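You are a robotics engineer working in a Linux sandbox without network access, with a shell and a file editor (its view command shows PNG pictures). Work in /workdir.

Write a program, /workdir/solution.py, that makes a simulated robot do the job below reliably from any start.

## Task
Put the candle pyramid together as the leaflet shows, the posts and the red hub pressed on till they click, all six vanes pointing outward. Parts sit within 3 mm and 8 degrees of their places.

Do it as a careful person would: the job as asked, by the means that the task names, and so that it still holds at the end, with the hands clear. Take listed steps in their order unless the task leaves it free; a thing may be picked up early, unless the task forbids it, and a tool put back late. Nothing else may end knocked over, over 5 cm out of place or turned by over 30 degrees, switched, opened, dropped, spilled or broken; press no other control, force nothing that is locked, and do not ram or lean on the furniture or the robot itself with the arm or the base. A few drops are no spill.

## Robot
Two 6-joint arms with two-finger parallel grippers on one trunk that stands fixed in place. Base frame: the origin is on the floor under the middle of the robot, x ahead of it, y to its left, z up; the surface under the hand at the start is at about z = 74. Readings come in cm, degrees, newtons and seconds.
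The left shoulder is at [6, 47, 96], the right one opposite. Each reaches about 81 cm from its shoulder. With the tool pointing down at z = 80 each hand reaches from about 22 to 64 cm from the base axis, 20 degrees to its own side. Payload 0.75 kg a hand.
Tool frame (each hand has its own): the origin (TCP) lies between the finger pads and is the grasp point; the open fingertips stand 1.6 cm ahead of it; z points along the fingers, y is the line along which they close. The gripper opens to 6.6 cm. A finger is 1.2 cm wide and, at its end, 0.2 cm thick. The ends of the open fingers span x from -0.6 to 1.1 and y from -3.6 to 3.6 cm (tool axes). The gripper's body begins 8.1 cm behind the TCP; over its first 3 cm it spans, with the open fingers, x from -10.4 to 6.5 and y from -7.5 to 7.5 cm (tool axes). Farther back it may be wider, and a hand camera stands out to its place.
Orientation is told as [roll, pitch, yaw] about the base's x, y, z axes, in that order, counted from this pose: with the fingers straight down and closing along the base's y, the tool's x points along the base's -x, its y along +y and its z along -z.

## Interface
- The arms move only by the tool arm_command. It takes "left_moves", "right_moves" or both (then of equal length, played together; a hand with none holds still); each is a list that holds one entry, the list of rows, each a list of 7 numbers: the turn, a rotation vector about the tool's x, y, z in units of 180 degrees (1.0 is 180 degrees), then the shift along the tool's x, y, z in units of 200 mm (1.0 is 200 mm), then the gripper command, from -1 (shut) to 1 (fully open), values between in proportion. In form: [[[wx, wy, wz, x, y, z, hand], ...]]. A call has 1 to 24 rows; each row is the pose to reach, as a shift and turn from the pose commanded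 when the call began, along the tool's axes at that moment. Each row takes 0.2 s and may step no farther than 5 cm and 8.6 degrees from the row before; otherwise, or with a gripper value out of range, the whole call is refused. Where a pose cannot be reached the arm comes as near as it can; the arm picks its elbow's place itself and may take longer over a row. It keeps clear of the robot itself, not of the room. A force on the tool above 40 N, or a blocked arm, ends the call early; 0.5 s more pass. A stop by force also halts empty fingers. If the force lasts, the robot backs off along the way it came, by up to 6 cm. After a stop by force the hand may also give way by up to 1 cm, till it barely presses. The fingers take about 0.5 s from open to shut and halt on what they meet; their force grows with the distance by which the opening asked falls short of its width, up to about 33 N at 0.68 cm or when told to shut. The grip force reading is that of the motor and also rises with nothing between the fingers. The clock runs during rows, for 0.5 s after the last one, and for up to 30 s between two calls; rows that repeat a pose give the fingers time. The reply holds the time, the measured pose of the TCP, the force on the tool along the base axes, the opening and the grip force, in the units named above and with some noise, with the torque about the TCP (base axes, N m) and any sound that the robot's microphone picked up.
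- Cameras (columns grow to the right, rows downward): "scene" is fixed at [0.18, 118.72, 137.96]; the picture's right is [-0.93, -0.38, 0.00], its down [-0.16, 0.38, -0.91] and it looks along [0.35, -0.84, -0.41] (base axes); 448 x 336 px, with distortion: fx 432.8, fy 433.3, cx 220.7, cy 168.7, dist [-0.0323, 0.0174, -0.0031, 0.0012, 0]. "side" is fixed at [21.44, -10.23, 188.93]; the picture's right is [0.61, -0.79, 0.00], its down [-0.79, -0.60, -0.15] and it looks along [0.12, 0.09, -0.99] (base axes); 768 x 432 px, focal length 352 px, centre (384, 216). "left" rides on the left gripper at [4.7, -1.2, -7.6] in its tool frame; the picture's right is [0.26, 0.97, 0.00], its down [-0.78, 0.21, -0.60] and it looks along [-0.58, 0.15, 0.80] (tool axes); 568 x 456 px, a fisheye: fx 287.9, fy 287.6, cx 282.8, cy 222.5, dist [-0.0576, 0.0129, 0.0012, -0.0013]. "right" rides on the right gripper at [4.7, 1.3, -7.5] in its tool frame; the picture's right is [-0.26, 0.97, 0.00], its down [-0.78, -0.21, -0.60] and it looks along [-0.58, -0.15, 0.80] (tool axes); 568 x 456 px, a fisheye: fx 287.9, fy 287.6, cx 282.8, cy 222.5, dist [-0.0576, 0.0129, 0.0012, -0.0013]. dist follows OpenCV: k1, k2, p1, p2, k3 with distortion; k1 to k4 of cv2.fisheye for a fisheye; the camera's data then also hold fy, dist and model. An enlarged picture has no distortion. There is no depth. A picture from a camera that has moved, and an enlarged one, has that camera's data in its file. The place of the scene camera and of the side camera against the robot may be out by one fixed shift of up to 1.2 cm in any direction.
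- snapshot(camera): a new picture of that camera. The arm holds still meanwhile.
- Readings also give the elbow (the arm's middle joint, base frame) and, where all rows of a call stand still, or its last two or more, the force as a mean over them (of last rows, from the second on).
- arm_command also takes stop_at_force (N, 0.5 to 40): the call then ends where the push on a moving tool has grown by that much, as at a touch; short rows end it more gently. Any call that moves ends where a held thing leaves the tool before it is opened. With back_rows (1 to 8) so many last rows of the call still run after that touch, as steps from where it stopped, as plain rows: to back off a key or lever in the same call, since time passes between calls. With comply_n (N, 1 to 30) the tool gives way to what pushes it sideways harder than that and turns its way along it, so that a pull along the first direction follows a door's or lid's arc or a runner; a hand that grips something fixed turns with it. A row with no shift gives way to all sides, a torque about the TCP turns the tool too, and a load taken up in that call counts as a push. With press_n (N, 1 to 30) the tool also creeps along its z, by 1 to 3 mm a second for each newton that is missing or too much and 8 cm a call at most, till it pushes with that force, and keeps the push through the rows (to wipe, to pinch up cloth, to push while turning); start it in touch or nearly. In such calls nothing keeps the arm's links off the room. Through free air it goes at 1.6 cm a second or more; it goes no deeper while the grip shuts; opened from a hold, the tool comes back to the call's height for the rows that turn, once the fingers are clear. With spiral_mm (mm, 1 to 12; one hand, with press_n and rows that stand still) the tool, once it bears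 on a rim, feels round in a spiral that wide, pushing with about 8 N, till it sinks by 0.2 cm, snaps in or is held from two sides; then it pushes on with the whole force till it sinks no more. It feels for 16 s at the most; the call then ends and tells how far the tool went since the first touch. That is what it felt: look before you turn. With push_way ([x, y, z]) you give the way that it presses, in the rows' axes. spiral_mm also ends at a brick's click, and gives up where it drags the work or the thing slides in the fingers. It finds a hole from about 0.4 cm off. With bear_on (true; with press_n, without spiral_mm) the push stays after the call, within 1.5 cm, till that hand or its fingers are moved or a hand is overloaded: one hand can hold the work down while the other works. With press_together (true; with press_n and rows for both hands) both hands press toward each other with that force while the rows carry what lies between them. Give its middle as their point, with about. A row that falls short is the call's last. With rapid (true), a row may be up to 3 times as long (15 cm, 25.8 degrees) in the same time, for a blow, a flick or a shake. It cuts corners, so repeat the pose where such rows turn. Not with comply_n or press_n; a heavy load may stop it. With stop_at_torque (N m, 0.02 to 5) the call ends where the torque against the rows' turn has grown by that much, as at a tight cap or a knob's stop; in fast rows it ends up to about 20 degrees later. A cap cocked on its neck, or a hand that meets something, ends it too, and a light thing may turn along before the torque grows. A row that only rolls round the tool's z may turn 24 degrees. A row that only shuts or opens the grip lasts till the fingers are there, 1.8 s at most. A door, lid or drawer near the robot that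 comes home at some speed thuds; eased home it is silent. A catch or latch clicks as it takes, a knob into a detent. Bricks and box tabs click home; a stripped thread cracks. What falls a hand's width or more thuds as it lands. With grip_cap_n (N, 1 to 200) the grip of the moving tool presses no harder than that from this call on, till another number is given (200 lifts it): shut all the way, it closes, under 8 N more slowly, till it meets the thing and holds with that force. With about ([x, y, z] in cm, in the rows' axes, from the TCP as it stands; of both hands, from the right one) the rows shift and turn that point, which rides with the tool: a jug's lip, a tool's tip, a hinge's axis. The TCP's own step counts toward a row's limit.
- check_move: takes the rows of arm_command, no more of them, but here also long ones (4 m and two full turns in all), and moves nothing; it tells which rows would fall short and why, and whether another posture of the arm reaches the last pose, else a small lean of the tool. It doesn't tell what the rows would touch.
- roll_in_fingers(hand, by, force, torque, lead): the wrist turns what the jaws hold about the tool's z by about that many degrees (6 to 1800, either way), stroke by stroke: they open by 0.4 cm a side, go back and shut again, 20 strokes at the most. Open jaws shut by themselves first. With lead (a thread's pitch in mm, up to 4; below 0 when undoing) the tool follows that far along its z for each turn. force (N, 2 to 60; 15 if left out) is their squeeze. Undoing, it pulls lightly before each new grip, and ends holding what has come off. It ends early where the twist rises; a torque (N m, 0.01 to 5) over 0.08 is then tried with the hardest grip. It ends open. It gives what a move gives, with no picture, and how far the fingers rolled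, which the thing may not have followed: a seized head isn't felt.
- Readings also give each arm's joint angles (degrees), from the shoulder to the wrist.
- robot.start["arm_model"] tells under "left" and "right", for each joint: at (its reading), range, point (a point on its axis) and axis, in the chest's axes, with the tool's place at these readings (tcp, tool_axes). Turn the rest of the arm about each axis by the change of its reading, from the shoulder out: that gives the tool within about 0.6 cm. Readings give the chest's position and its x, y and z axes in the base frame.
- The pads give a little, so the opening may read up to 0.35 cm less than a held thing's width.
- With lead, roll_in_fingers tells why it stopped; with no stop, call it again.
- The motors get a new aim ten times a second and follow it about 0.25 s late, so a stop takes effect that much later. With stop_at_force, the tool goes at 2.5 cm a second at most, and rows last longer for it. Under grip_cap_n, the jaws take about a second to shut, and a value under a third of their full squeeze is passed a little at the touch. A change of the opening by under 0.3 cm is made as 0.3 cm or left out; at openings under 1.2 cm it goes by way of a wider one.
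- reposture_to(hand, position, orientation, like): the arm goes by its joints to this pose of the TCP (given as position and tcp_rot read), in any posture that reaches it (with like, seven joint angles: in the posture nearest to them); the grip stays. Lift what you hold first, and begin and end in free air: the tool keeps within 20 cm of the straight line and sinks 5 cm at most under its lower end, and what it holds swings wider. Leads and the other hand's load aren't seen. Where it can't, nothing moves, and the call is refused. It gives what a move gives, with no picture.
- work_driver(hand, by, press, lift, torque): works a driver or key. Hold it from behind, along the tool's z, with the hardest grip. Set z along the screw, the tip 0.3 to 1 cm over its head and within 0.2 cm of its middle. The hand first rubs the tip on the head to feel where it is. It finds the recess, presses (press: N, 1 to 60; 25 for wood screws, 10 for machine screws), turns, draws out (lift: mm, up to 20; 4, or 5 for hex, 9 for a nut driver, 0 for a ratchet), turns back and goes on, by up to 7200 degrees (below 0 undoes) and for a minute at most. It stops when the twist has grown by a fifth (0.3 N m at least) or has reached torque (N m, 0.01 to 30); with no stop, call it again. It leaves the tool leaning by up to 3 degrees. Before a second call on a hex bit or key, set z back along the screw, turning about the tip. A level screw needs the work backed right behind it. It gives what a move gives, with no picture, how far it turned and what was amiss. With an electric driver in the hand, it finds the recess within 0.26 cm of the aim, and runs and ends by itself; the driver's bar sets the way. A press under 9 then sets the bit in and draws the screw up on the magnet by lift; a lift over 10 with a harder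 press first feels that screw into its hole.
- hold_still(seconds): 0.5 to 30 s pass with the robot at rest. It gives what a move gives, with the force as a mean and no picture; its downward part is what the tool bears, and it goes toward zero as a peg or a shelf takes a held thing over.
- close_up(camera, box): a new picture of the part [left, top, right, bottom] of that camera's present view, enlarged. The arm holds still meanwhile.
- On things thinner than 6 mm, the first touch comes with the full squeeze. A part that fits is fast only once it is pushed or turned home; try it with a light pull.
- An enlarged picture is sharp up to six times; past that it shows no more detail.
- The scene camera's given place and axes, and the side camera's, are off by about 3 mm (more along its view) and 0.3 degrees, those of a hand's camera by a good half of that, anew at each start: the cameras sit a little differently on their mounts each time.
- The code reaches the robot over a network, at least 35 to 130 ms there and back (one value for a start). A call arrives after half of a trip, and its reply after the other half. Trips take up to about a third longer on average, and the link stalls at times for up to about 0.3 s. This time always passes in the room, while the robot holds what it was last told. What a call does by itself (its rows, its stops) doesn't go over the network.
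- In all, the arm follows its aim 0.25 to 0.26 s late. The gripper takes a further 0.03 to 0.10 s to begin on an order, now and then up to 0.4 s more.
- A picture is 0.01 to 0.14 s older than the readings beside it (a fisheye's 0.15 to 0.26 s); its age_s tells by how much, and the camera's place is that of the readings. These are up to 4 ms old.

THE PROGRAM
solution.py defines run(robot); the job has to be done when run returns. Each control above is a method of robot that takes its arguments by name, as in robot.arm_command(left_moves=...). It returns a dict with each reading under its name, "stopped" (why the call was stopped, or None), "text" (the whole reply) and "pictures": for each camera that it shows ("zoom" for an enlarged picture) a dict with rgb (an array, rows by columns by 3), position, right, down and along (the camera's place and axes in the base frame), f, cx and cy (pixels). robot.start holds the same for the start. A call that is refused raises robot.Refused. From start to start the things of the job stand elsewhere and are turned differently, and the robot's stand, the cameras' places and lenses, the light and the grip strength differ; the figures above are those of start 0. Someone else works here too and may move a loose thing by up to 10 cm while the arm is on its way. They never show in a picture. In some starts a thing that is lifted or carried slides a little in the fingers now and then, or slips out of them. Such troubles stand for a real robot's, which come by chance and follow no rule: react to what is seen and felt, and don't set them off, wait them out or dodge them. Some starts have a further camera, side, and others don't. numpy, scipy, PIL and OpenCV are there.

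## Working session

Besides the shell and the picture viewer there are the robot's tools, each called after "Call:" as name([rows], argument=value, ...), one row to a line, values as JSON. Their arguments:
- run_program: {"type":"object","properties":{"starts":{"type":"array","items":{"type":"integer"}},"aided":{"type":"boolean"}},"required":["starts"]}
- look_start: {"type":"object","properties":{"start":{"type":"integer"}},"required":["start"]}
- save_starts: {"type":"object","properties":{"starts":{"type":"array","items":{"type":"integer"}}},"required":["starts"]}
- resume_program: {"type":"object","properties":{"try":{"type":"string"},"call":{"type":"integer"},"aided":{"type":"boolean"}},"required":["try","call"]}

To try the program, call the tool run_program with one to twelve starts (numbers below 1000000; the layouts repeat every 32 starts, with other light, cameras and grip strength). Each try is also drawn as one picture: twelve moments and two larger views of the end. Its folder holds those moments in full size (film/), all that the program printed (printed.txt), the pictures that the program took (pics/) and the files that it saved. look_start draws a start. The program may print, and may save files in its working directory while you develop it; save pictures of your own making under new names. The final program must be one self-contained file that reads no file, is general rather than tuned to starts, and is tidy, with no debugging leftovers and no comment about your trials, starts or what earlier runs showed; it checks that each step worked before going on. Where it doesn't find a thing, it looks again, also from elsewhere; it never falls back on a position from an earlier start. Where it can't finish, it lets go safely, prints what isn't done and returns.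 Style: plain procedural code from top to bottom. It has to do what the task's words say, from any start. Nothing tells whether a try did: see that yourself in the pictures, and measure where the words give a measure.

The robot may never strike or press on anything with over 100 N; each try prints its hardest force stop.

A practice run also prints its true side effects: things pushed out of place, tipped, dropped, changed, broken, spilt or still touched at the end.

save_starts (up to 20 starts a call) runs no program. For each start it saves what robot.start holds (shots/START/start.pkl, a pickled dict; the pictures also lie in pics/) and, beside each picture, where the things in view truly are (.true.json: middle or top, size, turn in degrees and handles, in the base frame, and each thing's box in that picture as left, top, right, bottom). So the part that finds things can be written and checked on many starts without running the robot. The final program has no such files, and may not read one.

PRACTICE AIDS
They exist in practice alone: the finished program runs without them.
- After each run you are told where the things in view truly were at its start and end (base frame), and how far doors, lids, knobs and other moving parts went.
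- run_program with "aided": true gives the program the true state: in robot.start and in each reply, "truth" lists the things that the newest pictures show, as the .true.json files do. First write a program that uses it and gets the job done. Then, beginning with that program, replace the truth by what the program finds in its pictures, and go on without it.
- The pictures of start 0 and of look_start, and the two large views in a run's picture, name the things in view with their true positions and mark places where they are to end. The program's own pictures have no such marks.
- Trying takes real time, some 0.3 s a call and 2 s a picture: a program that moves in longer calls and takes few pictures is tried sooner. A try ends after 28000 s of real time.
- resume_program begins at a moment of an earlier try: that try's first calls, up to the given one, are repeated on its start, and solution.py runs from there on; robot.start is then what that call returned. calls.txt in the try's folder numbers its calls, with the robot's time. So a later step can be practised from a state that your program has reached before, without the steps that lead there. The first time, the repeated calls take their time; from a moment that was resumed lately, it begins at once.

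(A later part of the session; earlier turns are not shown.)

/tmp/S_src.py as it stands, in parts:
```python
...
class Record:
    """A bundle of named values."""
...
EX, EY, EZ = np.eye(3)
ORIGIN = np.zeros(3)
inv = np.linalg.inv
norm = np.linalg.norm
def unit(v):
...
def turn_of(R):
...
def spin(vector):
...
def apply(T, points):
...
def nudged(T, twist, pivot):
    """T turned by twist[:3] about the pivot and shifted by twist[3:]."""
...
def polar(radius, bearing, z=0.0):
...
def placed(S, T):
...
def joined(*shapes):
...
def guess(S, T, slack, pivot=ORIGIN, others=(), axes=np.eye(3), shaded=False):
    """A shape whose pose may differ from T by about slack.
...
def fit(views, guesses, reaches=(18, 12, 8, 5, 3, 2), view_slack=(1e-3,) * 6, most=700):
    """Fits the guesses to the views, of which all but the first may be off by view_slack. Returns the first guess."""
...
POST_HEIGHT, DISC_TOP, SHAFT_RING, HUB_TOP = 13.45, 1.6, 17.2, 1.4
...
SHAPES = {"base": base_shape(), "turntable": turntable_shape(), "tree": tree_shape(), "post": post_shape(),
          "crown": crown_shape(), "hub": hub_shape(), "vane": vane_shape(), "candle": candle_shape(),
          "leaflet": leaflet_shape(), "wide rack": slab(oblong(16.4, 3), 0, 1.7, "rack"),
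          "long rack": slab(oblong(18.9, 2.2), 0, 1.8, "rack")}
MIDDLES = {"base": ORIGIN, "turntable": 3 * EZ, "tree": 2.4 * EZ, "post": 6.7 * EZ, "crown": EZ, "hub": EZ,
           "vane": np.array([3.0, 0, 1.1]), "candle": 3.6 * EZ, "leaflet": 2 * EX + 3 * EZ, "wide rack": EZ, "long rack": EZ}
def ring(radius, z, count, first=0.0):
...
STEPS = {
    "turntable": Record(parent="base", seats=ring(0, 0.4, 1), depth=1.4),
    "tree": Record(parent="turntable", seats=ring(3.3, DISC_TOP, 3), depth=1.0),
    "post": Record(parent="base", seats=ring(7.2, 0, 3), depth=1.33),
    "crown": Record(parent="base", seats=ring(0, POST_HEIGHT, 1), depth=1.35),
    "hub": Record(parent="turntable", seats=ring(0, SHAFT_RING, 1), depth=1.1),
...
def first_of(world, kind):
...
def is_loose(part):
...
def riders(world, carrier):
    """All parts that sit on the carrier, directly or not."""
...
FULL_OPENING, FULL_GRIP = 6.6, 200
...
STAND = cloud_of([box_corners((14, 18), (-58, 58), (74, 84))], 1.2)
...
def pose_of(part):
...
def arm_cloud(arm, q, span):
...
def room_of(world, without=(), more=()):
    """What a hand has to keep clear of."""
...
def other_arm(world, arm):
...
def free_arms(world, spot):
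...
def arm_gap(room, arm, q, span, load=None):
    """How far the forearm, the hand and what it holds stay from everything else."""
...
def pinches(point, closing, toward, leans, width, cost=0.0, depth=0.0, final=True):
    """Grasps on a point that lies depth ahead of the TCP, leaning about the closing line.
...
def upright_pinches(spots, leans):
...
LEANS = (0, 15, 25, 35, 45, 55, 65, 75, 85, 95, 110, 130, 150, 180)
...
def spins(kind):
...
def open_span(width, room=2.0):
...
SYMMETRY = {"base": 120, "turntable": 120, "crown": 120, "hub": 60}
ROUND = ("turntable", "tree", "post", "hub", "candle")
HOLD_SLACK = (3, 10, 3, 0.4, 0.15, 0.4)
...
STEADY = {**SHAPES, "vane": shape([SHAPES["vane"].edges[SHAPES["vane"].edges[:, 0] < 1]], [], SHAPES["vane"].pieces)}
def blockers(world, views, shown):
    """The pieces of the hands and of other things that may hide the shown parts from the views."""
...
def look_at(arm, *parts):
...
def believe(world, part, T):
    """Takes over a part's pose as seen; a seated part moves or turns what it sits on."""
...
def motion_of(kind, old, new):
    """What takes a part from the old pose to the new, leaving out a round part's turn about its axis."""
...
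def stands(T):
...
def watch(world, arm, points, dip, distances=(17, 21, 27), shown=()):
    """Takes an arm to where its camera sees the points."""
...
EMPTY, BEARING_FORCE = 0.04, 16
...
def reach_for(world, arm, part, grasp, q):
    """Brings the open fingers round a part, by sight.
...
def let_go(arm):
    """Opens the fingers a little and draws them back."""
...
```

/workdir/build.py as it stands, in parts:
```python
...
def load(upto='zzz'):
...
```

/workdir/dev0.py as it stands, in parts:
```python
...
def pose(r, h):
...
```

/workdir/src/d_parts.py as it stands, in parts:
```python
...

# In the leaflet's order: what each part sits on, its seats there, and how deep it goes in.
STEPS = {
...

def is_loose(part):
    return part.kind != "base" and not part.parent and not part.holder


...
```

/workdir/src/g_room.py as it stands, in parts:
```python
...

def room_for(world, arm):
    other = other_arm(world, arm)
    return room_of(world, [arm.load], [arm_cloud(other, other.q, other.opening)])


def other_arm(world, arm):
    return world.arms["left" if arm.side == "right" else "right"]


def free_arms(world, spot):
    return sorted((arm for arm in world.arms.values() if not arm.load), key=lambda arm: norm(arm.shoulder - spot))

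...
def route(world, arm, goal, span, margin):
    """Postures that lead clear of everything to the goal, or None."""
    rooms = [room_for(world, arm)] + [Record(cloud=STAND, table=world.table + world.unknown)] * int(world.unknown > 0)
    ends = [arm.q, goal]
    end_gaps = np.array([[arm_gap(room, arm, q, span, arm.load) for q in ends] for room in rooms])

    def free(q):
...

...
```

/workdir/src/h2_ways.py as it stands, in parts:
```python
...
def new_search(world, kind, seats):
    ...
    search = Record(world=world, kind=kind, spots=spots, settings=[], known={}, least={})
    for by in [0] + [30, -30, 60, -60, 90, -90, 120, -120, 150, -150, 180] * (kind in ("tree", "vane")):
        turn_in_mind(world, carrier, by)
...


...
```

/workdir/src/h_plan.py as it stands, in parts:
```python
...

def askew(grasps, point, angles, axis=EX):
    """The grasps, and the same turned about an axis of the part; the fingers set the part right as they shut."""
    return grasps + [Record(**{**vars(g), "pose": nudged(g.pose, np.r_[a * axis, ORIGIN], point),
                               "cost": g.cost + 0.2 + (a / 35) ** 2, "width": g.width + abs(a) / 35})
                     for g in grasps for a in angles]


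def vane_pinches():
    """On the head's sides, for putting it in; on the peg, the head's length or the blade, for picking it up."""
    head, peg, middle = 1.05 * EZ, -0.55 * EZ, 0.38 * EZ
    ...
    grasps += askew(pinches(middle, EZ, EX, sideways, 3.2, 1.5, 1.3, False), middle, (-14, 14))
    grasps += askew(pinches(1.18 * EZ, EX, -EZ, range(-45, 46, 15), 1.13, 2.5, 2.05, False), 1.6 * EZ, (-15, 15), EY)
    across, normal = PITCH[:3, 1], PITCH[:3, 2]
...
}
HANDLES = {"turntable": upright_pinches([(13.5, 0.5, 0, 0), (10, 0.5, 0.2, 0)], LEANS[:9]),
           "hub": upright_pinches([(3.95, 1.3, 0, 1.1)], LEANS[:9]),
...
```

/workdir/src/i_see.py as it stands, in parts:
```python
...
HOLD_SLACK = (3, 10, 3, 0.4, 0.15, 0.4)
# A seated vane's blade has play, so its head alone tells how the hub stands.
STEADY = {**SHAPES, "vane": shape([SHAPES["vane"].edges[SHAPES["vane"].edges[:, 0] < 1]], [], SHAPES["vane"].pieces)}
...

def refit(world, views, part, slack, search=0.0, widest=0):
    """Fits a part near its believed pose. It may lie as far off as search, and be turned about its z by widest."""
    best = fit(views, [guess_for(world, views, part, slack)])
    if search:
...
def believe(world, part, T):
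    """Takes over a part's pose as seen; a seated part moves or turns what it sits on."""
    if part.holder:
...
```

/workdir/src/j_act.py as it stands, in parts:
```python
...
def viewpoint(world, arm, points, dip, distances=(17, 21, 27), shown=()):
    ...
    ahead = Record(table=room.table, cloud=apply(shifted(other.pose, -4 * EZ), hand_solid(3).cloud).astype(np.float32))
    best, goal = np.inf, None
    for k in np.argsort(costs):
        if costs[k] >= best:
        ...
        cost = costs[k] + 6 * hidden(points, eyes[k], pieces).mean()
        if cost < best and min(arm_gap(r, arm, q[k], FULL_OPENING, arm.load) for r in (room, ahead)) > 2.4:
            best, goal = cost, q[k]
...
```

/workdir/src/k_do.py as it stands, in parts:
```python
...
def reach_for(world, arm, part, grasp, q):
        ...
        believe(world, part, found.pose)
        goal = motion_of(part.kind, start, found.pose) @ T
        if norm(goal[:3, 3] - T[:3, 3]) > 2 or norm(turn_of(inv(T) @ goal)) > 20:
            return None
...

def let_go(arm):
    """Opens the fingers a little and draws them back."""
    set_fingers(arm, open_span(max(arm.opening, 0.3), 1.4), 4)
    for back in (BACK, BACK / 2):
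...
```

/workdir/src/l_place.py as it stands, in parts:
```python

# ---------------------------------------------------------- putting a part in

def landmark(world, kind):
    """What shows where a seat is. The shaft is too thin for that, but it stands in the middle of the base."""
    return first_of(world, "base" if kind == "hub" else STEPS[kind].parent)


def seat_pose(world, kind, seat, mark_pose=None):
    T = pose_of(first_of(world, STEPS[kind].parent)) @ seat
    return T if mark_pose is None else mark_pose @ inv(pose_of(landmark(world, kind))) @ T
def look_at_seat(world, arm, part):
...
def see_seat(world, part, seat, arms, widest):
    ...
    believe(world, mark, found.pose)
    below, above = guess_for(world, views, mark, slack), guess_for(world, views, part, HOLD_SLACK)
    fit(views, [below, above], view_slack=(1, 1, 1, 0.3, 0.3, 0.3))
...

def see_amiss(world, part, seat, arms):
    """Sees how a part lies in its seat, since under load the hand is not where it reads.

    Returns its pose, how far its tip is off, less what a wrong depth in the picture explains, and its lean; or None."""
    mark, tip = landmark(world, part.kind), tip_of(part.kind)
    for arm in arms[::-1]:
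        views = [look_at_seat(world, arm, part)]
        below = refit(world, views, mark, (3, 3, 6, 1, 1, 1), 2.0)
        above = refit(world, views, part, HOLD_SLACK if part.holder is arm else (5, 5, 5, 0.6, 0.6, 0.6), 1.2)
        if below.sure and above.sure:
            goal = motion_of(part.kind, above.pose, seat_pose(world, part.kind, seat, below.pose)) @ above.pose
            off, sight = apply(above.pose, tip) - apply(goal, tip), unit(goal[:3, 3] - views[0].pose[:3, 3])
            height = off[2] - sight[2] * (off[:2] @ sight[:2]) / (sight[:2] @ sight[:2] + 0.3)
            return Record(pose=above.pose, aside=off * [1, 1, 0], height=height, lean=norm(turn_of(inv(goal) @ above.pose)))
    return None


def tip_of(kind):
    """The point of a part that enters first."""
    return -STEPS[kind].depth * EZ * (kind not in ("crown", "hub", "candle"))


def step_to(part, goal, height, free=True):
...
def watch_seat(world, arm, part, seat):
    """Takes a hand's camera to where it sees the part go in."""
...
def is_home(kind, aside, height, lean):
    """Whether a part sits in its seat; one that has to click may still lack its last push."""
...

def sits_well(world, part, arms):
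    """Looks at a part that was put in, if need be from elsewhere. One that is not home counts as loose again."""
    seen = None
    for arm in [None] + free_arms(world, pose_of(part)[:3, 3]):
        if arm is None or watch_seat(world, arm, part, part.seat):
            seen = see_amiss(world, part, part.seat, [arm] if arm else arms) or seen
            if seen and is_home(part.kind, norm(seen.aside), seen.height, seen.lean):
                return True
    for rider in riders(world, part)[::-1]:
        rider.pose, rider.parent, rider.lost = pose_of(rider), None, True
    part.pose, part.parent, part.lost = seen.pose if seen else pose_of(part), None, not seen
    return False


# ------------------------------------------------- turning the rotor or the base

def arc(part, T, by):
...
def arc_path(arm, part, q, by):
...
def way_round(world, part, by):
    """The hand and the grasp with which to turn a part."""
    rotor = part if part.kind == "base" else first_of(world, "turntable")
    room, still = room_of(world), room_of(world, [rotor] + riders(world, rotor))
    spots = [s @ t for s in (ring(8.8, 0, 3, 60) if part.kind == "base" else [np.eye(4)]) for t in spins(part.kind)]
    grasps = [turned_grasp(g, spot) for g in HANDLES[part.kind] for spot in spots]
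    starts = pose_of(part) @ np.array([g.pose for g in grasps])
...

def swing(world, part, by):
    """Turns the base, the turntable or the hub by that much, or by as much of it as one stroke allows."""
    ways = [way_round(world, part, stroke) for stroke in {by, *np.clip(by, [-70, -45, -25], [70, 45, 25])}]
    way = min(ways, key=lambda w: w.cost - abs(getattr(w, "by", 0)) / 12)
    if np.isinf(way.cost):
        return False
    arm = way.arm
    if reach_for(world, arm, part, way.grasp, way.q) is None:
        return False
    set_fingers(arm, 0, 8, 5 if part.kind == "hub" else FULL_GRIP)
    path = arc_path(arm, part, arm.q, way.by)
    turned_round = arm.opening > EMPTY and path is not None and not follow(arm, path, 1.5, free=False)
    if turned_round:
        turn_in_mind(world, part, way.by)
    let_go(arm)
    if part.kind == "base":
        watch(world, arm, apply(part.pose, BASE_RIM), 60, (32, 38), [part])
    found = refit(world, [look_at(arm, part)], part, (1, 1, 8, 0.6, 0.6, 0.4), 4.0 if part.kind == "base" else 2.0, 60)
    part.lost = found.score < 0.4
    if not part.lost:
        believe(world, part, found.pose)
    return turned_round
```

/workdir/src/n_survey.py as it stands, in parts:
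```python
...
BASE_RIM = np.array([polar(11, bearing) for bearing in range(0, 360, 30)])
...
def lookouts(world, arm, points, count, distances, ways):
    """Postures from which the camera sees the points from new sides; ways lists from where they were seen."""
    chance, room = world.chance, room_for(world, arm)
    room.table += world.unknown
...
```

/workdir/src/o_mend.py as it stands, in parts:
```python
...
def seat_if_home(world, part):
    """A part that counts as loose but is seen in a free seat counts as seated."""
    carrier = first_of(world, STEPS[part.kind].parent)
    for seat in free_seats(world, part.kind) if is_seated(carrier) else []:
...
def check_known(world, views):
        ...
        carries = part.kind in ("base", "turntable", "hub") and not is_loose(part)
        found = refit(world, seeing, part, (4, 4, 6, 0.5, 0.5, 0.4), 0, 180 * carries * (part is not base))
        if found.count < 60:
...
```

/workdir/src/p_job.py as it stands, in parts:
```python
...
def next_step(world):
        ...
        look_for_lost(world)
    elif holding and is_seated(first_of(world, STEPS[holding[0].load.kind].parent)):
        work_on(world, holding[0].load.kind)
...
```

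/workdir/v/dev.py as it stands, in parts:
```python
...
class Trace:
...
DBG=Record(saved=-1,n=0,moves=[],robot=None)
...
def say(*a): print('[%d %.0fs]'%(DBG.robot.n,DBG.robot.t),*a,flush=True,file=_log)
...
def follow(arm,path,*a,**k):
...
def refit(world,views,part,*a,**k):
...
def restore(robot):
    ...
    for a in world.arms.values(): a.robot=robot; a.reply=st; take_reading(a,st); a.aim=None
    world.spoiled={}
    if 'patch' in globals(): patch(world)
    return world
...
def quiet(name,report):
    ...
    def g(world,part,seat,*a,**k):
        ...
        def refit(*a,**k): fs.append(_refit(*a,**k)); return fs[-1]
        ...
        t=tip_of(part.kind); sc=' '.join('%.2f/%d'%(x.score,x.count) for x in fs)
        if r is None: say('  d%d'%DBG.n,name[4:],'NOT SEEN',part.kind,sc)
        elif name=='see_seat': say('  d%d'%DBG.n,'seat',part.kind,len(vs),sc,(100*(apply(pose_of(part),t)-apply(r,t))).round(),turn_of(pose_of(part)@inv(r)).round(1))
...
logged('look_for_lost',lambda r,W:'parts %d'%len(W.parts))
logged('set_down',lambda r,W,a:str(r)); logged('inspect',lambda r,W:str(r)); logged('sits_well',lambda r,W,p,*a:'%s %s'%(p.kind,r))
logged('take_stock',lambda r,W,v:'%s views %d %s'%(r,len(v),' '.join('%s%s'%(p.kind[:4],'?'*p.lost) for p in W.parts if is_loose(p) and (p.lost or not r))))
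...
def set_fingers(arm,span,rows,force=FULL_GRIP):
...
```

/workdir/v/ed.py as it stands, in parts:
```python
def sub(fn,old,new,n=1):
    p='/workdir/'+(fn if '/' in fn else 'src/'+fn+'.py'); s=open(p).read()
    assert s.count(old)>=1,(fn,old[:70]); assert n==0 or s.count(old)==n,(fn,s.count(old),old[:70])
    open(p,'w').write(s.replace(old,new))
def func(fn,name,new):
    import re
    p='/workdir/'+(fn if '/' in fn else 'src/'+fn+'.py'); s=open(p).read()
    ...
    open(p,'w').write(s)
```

```bash
cd /workdir && grep -n "turn_in_mind\|landmark\|seat_pose\|riders(\|\.parent is\|\"hub\"" src/*.py v/dev.py | cut -c1-175; sed -n '/^def fit(/,/^def slide/p' src/c_fit.py
```

```text
src/d_parts.py:79:          "crown": crown_shape(), "hub": hub_shape(), "vane": vane_shape(), "candle": candle_shape(),
src/d_parts.py:82:MIDDLES = {"base": ORIGIN, "turntable": 3 * EZ, "tree": 2.4 * EZ, "post": 6.7 * EZ, "crown": EZ, "hub": EZ,
src/d_parts.py:96:    "hub": Record(parent="turntable", seats=ring(0, SHAFT_RING, 1), depth=1.1),
src/d_parts.py:97:    "vane": Record(parent="hub", seats=ring(3.2, HUB_TOP, 6), depth=1.2),
src/d_parts.py:111:    return part is not None and (part.kind == "base" or part.parent is not None)
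src/d_parts.py:114:def riders(world, carrier):
src/d_parts.py:116:    return [rider for part in world.parts if part.parent is carrier for rider in [part] + riders(world, part)]
src/h2_ways.py:19:        turn_in_mind(world, carrier, by)
src/h2_ways.py:22:        turn_in_mind(world, carrier, -by)
src/h_plan.py:58:    "hub": upright_pinches([(2.35, 2.2, 0, 0.9)], LEANS[:7])
src/h_plan.py:64:           "hub": upright_pinches([(3.95, 1.3, 0, 1.1)], LEANS[:9]),
src/h_plan.py:66:SPINS = {"base": 15, "turntable": 15, "tree": 15, "post": 15, "crown": 120, "hub": 15, "vane": 360, "candle": 10}
src/h_plan.py:67:HOVER = {"turntable": 2.4, "tree": 2.0, "post": 2.4, "crown": 6.3, "hub": 2.2, "vane": 2.2, "candle": 2.5}
src/h_plan.py:68:CLICKING = ("post", "hub")
src/i2_find.py:25:    "hub": (1, "red", leaning(0, 20, 143, 180), range(0, 360, 30), [0, 2.4]),
src/i2_find.py:32:               "crown": 0.55, "hub": 0.5, "vane": 0.54, "candle": 0.61}
src/i_see.py:5:SYMMETRY = {"base": 120, "turntable": 120, "crown": 120, "hub": 60}
src/i_see.py:6:ROUND = ("turntable", "tree", "post", "hub", "candle")
src/i_see.py:47:    standing = [p for p in world.parts if p.parent is part and p.kind != "hub"]
src/i_see.py:71:        widest = widest if riders(world, part) else min(widest, SYMMETRY[part.kind] // 2)
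src/i_see.py:102:        turn_in_mind(world, part, turn_of(inv(old) @ T)[2])
src/i_see.py:105:def turn_in_mind(world, part, by):
src/l_place.py:5:def landmark(world, kind):
src/l_place.py:7:    return first_of(world, "base" if kind == "hub" else STEPS[kind].parent)
src/l_place.py:10:def seat_pose(world, kind, seat, mark_pose=None):
src/l_place.py:12:    return T if mark_pose is None else mark_pose @ inv(pose_of(landmark(world, kind))) @ T
src/l_place.py:16:    return look(arm, np.vstack([corners_of(landmark(world, part.kind)),
src/l_place.py:22:    mark, slack = landmark(world, part.kind), (0.8, 0.8, 6, 0.5, 0.5, 0.4)
src/l_place.py:35:    return motion_of(part.kind, above.pose, seat_pose(world, part.kind, seat, below.pose)) @ above.pose
src/l_place.py:42:    mark, tip = landmark(world, part.kind), tip_of(part.kind)
src/l_place.py:48:            goal = motion_of(part.kind, above.pose, seat_pose(world, part.kind, seat, below.pose)) @ above.pose
src/l_place.py:57:    return -STEPS[kind].depth * EZ * (kind not in ("crown", "hub", "candle"))
src/l_place.py:77:        if miss.aside > (0.05 if part.kind in ("vane", "hub") else 0.08) or miss.height > 0.2:
src/l_place.py:98:    return watch(world, arm, apply(seat_pose(world, part.kind, seat), around_tip), 15 if part.kind == "hub" else 28, shown=[part])
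src/l_place.py:132:        seen = part.kind == "hub" and see_amiss(world, part, STEPS["hub"].seats[0], arms)
src/l_place.py:160:    part.seat = way.seat @ spin(turn_of(inv(seat_pose(world, kind, way.seat)) @ goal)[2] * (kind in ROUND) * EZ)
src/l_place.py:179:    for rider in riders(world, part)[::-1]:
src/l_place.py:204:    room, still = room_of(world), room_of(world, [rotor] + riders(world, rotor))
src/l_place.py:233:    set_fingers(arm, 0, 8, 5 if part.kind == "hub" else FULL_GRIP)
src/l_place.py:237:        turn_in_mind(world, part, way.by)
src/o_mend.py:40:        carries = part.kind in ("base", "turntable", "hub") and not is_loose(part)
src/o_mend.py:102:    seated = sum(part.kind in CLICKING and part.parent is not None for part in world.parts)
src/p_job.py:83:        seated = len(riders(world, first_of(world, "base")))
v/dev.py:115:    save(world); n=sum(p.parent is not None for p in world.parts)
def fit(views, guesses, reaches=(18, 12, 8, 5, 3, 2), view_slack=(1e-3,) * 6, most=700):
    """Fits the guesses to the views, of which all but the first may be off by view_slack. Returns the first guess."""
    middle = apply(guesses[0].pose, guesses[0].pivot)
    cameras = [guess(None, view.pose, view_slack, apply(inv(view.pose), middle)) for view in views[1:]]
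    unknowns = guesses + cameras
    for reach in reaches:
        matches = []
        for k, g in enumerate(guesses):
            for n, view in enumerate(views):
                E = seen_edges(view, g.shape, g.pose, g.others, most)
                if len(E.points) >= 6:
                    E.owner, E.view, E.grain = k, n, max(1, view.f / norm(apply(g.pose, g.pivot) - view.pose[:3, 3]) / 36)
                    offset, E.strength = match_edges(view, E, round(reach * E.grain), g.shaded)
                    E.goal = E.pixels + offset[:, None] * E.normals
                    matches.append(E)
        for width in (0.8 * reach, 0.5 * reach, max(0.3 * reach, 0.8)):
            centres = [apply(u.pose, u.pivot) for u in unknowns]
            info, pull = np.zeros((6 * len(unknowns),) * 2), np.zeros(6 * len(unknowns))
            for E in matches:
                view, points = views[E.view], apply(guesses[E.owner].pose, E.points)
                E.miss = ((E.goal - project(view, points)) * E.normals).sum(1) / E.grain
                J = np.zeros((len(points), len(unknowns), 6))
                J[:, E.owner] = pixel_jacobian(view, points, E.normals, centres[E.owner])
                if E.view:
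                    J[:, len(guesses) + E.view - 1] = -pixel_jacobian(view, points, E.normals, centres[len(guesses) + E.view - 1])
                J = J.reshape(len(points), -1) / E.grain
                weight = E.strength / (1 + (E.miss / width) ** 2) ** 2 / (4 * width ** 2)
                info += J.T @ (J * weight[:, None])
                pull += J.T @ (weight * E.miss)
            pull += np.concatenate([u.prior @ np.r_[turn_of(u.expected @ inv(u.pose)), apply(u.expected, u.pivot) - centre]
                                    for u, centre in zip(unknowns, centres)])
            twists = np.linalg.solve(info + block_diag(*[u.prior for u in unknowns]), pull).reshape(-1, 6)
            for u, twist, centre in zip(unknowns, twists, centres):
                u.pose = nudged(u.pose, twist, centre)
            for view, camera in zip(views[1:], cameras):
                view.pose = camera.pose
    for k, g in enumerate(guesses):
        g.agree = np.concatenate([[]] + [np.minimum(1.6 * E.strength, 1) * np.exp(-(E.miss / 2) ** 2)
                                         for E in matches if E.owner == k])
        g.count, g.info = len(g.agree), info[6 * k:6 * k + 6, 6 * k:6 * k + 6]
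        g.score, g.views = g.agree.sum() / (g.count + 5), sum(E.owner == k and len(E.points) > 15 for E in matches)
    return guesses[0]
```

```bash
cd /workdir && cat > /tmp/e.py <<'EOF'
from ed import *
sub('d_parts','"hub": Record(parent="turntable", seats=ring(0, SHAFT_RING, 1), depth=1.1)','"hub": Record(parent="base", seats=ring(0, 0.4 + SHAFT_RING, 1), depth=1.1)')
sub('d_parts',"# In the leaflet's order: what each part sits on, its seats there, and how deep it goes in.","# In the leaflet's order: the part by which the seats are found, the seats on it, and how deep a part goes in.")
func('i_see','guess_for','''
def guess_for(world, views, part, slack, shapes=STEADY):
    """A part in its believed pose, with those that stand on it."""
    standing = [p for p in world.parts if p.parent is part]
    S = joined(SHAPES[part.kind], *[placed(shapes[p.kind], p.seat) for p in standing])
    axes = part.holder.pose[:3, :3] if part.holder else np.eye(3)
    others = blockers(world, views, [part] + standing)
    return guess(S, pose_of(part), slack, MIDDLES[part.kind], others, axes, not is_loose(part))
''')
sub('i_see','def refit(world, views, part, slack, search=0.0, widest=0):','def refit(world, views, part, slack, search=0.0, widest=0, shapes=STEADY):')
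sub('i_see','best = fit(views, [guess_for(world, views, part, slack)])','best = fit(views, [guess_for(world, views, part, slack, shapes)])')
sub('i_see',"# A seated vane's blade has play, so its head alone tells how the hub stands.","# A seated vane's blade has play, so from near by its head alone tells how the hub stands.")
sub('i_see','''    """Takes over a part's pose as seen; a seated part moves or turns what it sits on."""''','''    """Takes over a part's pose as seen; a seated part moves the base along."""''')
sub('i_see','turn_in_mind(world, part, turn_of(inv(old) @ T)[2])','turn_in_mind(part, turn_of(inv(old) @ T)[2] * (part.kind in SYMMETRY))')
func('i_see','turn_in_mind','''
def turn_in_mind(part, by):
    if part.kind == "base":
        part.pose = part.pose @ spin(by * EZ)
    else:
        part.seat = part.seat @ spin(by * EZ)
''')
sub('h2_ways','turn_in_mind(world, carrier,','turn_in_mind(carrier,',2)
sub('h2_ways','''    for by in [0] + [30, -30, 60, -60, 90, -90, 120, -120, 150, -150, 180] * (kind in ("tree", "vane")):''','''    can_turn = kind == "tree" or kind == "vane" and bool(riders(world, carrier))
    for by in [0] + [30, -30, 60, -60, 90, -90, 120, -120, 150, -150, 180] * can_turn:''')
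func('l_place','landmark','''
def carrier_of(world, kind):
    return first_of(world, STEPS[kind].parent)
''')
func('l_place','seat_pose','')
sub('l_place','landmark(world,','carrier_of(world,',0)
sub('l_place','seat_pose(world, part.kind, seat, below.pose)','below.pose @ seat',2)
sub('l_place','apply(seat_pose(world, part.kind, seat), around_tip), 15 if part.kind == "hub" else 28, shown=[part])','points, 15 if part.kind == "hub" else 28, shown=[part])')
sub('l_place','''    return watch(world, arm, points, 15''','''    points = apply(pose_of(carrier_of(world, part.kind)) @ seat, around_tip)
    return watch(world, arm, points, 15''')
sub('l_place','''    part.seat = way.seat @ spin(turn_of(inv(seat_pose(world, kind, way.seat)) @ goal)[2] * (kind in ROUND) * EZ)
    part.parent, part.holder, arm.load = first_of(world, STEPS[kind].parent), None, None
''','''    part.parent, part.holder, arm.load = carrier_of(world, kind), None, None
    part.seat = way.seat @ spin(turn_of(inv(pose_of(part.parent) @ way.seat) @ goal)[2] * (kind in ROUND) * EZ)
''')
# carrier_of belongs with the kit
func('l_place','carrier_of','')
sub('d_parts','def is_loose(part):','def carrier_of(world, kind):\n    return first_of(world, STEPS[kind].parent)\n\n\ndef is_loose(part):')
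sub('h2_ways','first_of(world, STEPS[kind].parent)','carrier_of(world, kind)')
sub('o_mend','first_of(world, STEPS[part.kind].parent)','carrier_of(world, part.kind)')
sub('p_job','first_of(world, STEPS[kind].parent)','carrier_of(world, kind)')
sub('p_job','first_of(world, STEPS[holding[0].load.kind].parent)','carrier_of(world, holding[0].load.kind)')
func('l_place','see_amiss','''
def see_amiss(world, part, seat, arms):
    """Sees how a part lies in its seat, since under load the hand is not where it reads.

    Returns its pose, how far its tip is off, less what a wrong depth in the picture explains, and its lean;
    or GONE if the seat is plain to see and the part is not; or None if the pictures tell nothing."""
    mark, tip, verdict = carrier_of(world, part.kind), tip_of(part.kind), None
    for arm in arms[::-1]:
        views = [look_at_seat(world, arm, part)]
        below = refit(world, views, mark, (3, 3, 6, 1, 1, 1), 2.0, 30 * (mark.kind != "base" and not part.holder))
        if below.score > 0.45 and not part.holder:
            believe(world, mark, below.pose)
        above = refit(world, views, part, HOLD_SLACK if part.holder is arm else (5, 5, 5, 0.6, 0.6, 0.6), 1.2)
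        if below.sure and above.sure:
            goal = motion_of(part.kind, above.pose, below.pose @ seat) @ above.pose
            off, sight = apply(above.pose, tip) - apply(goal, tip), unit(goal[:3, 3] - views[0].pose[:3, 3])
            height = off[2] - sight[2] * (off[:2] @ sight[:2]) / (sight[:2] @ sight[:2] + 0.3)
            return Record(pose=above.pose, aside=off * [1, 1, 0], height=height, lean=norm(turn_of(inv(goal) @ above.pose)))
        if below.score > 0.45 and above.count > 40:
            verdict = GONE
    return verdict
''')
sub('l_place','putting a part in\n\n','putting a part in\n\nGONE = Record(aside=ORIGIN, height=np.inf, lean=np.inf)\n\n\n')
func('l_place','sits_well','''
def sits_well(world, part, arms):
    """Looks at a part that was put in, if need be from elsewhere. One that is seen not to be home counts as loose again."""
    sights = []
    for arm in [None] + free_arms(world, pose_of(part)[:3, 3]):
        if arm is None or watch_seat(world, arm, part, part.seat):
            sights += filter(None, [see_amiss(world, part, part.seat, [arm] if arm else arms)])
            if any(is_home(part.kind, norm(seen.aside), seen.height, seen.lean) for seen in sights):
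                return True
    if sights:
        poses = [seen.pose for seen in sights if seen is not GONE]
        for rider in riders(world, part)[::-1]:
            rider.pose, rider.parent, rider.lost = pose_of(rider), None, True
        part.pose, part.parent, part.lost = poses[-1] if poses else pose_of(part), None, not poses
    return not sights
''')
sub('l_place','''    rotor = part if part.kind == "base" else first_of(world, "turntable")
    room, still = room_of(world), room_of(world, [rotor] + riders(world, rotor))
    spots = [s @ t for s in (ring(8.8, 0, 3, 60) if part.kind == "base" else [np.eye(4)]) for t in spins(part.kind)]
''','''    room, still = room_of(world), room_of(world, [part] + riders(world, part))
    spots = {"base": [cup @ T for cup in ring(8.8, 0, 3, 60) for T in spins("base")], "turntable": spins("turntable"),
             "hub": [vane.seat for vane in riders(world, part)]}[part.kind]
''')
func('l_place','swing','''
def swing(world, part, by):
    """Turns the base, the turntable or the hub by that much, or by as much of it as one stroke allows.

    The hub is driven by a blade between the open fingers: a grip would press the shaft against the crown."""
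    slack = 9 * np.sign(by) * (part.kind == "hub")
    ways = [way_round(world, part, stroke + slack) for stroke in {by, *np.clip(by, [-70, -45, -25], [70, 45, 25])}]
    way = min(ways, key=lambda w: w.cost - abs(getattr(w, "by", 0)) / 12)
    if np.isinf(way.cost):
        return False
    arm = way.arm
    if reach_for(world, arm, part, way.grasp, way.q) is None:
        return False
    if not slack:
        set_fingers(arm, 0, 5)
    path = arc_path(arm, part, arm.q, way.by)
    turned_round = arm.opening > EMPTY and path is not None and not follow(arm, path, 1.2, free=False)
    if turned_round:
        turn_in_mind(part, way.by - slack)
    let_go(arm, 0 if slack else 1.4)
    if part.kind == "base":
        watch(world, arm, apply(part.pose, BASE_RIM), 60, (32, 38), [part])
    found = refit(world, [look_at(arm, part)], part, (1, 1, 8, 0.6, 0.6, 0.4), 4.0 if part.kind == "base" else 2.0, 60)
    part.lost = found.score < 0.4
    if not part.lost:
        believe(world, part, found.pose)
    return turned_round
''')
sub('k_do','def let_go(arm):','def let_go(arm, wider=1.4):')
sub('k_do','open_span(max(arm.opening, 0.3), 1.4)','open_span(max(arm.opening, 0.3), wider)')
sub('k_do','''        goal = motion_of(part.kind, start, found.pose) @ T
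''','''        goal = (found.pose @ inv(start) if riders(world, part) else motion_of(part.kind, start, found.pose)) @ T
''')
sub('h_plan','''           "hub": upright_pinches([(3.95, 1.3, 0, 1.1)], LEANS[:9]),
''','''           "hub": askew(pinches(BLADE_SPOT, EY, -EZ, range(-60, 76, 15), 2.9, 0, 0.2), BLADE_SPOT, (-20, 20)),
''')
sub('h_plan','HANDLES = {','BLADE_SPOT = np.array([3.8, 0, 1.18])\nHANDLES = {')
func('h_plan','askew','''
def askew(grasps, point, angles, axis=EX):
    """The grasps, and the same turned about an axis of the part, or with None about the tool's x.

    The fingers set the part right as they shut."""
    return grasps + [Record(**{**vars(g), "cost": g.cost + 0.2 + (a / 35) ** 2, "width": g.width + abs(a) / 35,
                               "pose": nudged(g.pose, np.r_[a * (g.pose[:3, 0] if axis is None else axis), ORIGIN], point)})
                     for g in grasps for a in angles]
''')
sub('h_plan','1.6 * EZ, (-15, 15), EY)','1.6 * EZ, (-26, -13, 13, 26), None)')
sub('o_mend','''(4, 4, 6, 0.5, 0.5, 0.4), 0, 180 * carries * (part is not base))''','''(4, 4, 6, 0.5, 0.5, 0.4), 0, 180 * carries * (part is not base), SHAPES)''')
# the rotor may have turned unseen
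func('g_room','room_for','''
def room_for(world, arm):
    other = other_arm(world, arm)
    return room_of(world, [arm.load], [arm_cloud(other, other.q, other.opening)])


def sweep_of_vanes(world):
    """Where the seated vanes may be if the rotor has turned unseen."""
    hub = first_of(world, "hub")
    return [Record(cloud=apply(pose_of(hub), SWEEP).astype(np.float32), table=0)] if hub and riders(world, hub) else []
''')
sub('g_room','STAND = ','SWEEP = np.array([polar(r, a, z) for r in np.arange(5, 11.7, 1.1) for a in range(0, 360, 6) for z in (2.58 - r / 10, 2.58 + r / 10)])\nSTAND = ')
sub('g_room','''    rooms = [room_for(world, arm)] + [Record(cloud=STAND, table=world.table + world.unknown)] * int(world.unknown > 0)
''','''    rooms = [room_for(world, arm), *sweep_of_vanes(world)]
    rooms += [Record(cloud=STAND, table=world.table + world.unknown)] * int(world.unknown > 0)
''')
sub('j_act','''        if cost < best and min(arm_gap(r, arm, q[k], FULL_OPENING, arm.load) for r in (room, ahead)) > 2.4:''','''        if cost < best and all(arm_gap(r, arm, q[k], FULL_OPENING, arm.load) > 2.4 for r in rooms):''')
sub('j_act','''    best, goal = np.inf, None
''','''    best, goal, rooms = np.inf, None, [room, ahead, *sweep_of_vanes(world)]
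''')
sub('v/dev.py','''    world.spoiled={}
''','''    world.spoiled={}; h=first_of(world,'hub')
    if h.parent is not None and h.parent.kind=='turntable': h.seat=h.parent.seat@h.seat; h.parent=h.parent.parent
''')
sub('v/dev.py',"        if r is None: say('  d%d'%DBG.n,name[4:],'NOT SEEN',part.kind,sc)","        if r is None or r is GONE: say('  d%d'%DBG.n,name[4:],'NOT SEEN' if r is None else 'NOT SEEN GONE',part.kind,sc)")
EOF
./py /tmp/e.py; grep -n -A12 "def loadw" devv.py; sed -n '/def tour/,/^$/p' src/n_survey.py; sed -n 1,12p src/l_place.py
```

```text
53:def loadw(path):
54-    class U(pickle.Unpickler):
55-        def find_class(s,m,n): return Record if n=='Namespace' else super().find_class(m,n)
56-    return U(open(path,'rb')).load()[0]
def tour(world, arm, points, count, distances, ways, framed=None):
    """Takes pictures of the points from many sides, keeping above the height that a missing part may have."""
    world.unknown = max([np.ptp(SOLIDS[kind].corners, axis=0).max() + 1.5 for kind in STEPS if missing(world, kind)], default=0)
    if not other_arm(world, arm).load:
        park(world, other_arm(world, arm))
    stops, views = lookouts(world, arm, points, count, distances, ways), []
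    while stops:
        q = stops.pop(np.argmin([travel(arm, arm.q, stop) for stop in stops]))
        if go(world, arm, q, None if arm.load else FULL_OPENING):
            views.append(look(arm, framed))
            mask_fingers(views[-1])
    world.unknown = 0
    return views



# ---------------------------------------------------------- putting a part i


def look_at_seat(world, arm, part):
    return look(arm, np.vstack([corners_of(carrier_of(world, part.kind)),
                                apply(pose_of(part), [ORIGIN, 1.5 * MIDDLES[part.kind]])]), 20)


def see_seat(world, part, seat, arms, widest):
    """Sees a held part and its seat together. Returns the pose that it is to take as its hand reckons, or None."""Traceback (most recent call last):
  File "/tmp/e.py", line 72, in <module>
    sub('l_place','putting a part in\n\n','putting a part in\n\nGONE = Record(aside=ORIGIN, height=np.inf, lean=np.inf)\n\n\n')
    ~~~^^^^^^^^^^^^^^^^^^^^^^^^^^^^^^^^^^^^^^^^^^^^^^^^^^^^^^^^^^^^^^^^^^^^^^^^^^^^^^^^^^^^^^^^^^^^^^^^^^^^^^^^^^^^^^^^^^^^^^^^
  File "/workdir/v/ed.py", line 3, in sub
    assert s.count(old)>=1,(fn,old[:70]); assert n==0 or s.count(old)==n,(fn,s.count(old),old[:70])
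           ^^^^^^^^^^^^^^^
AssertionError: ('l_place', 'putting a part in\n\n')
```

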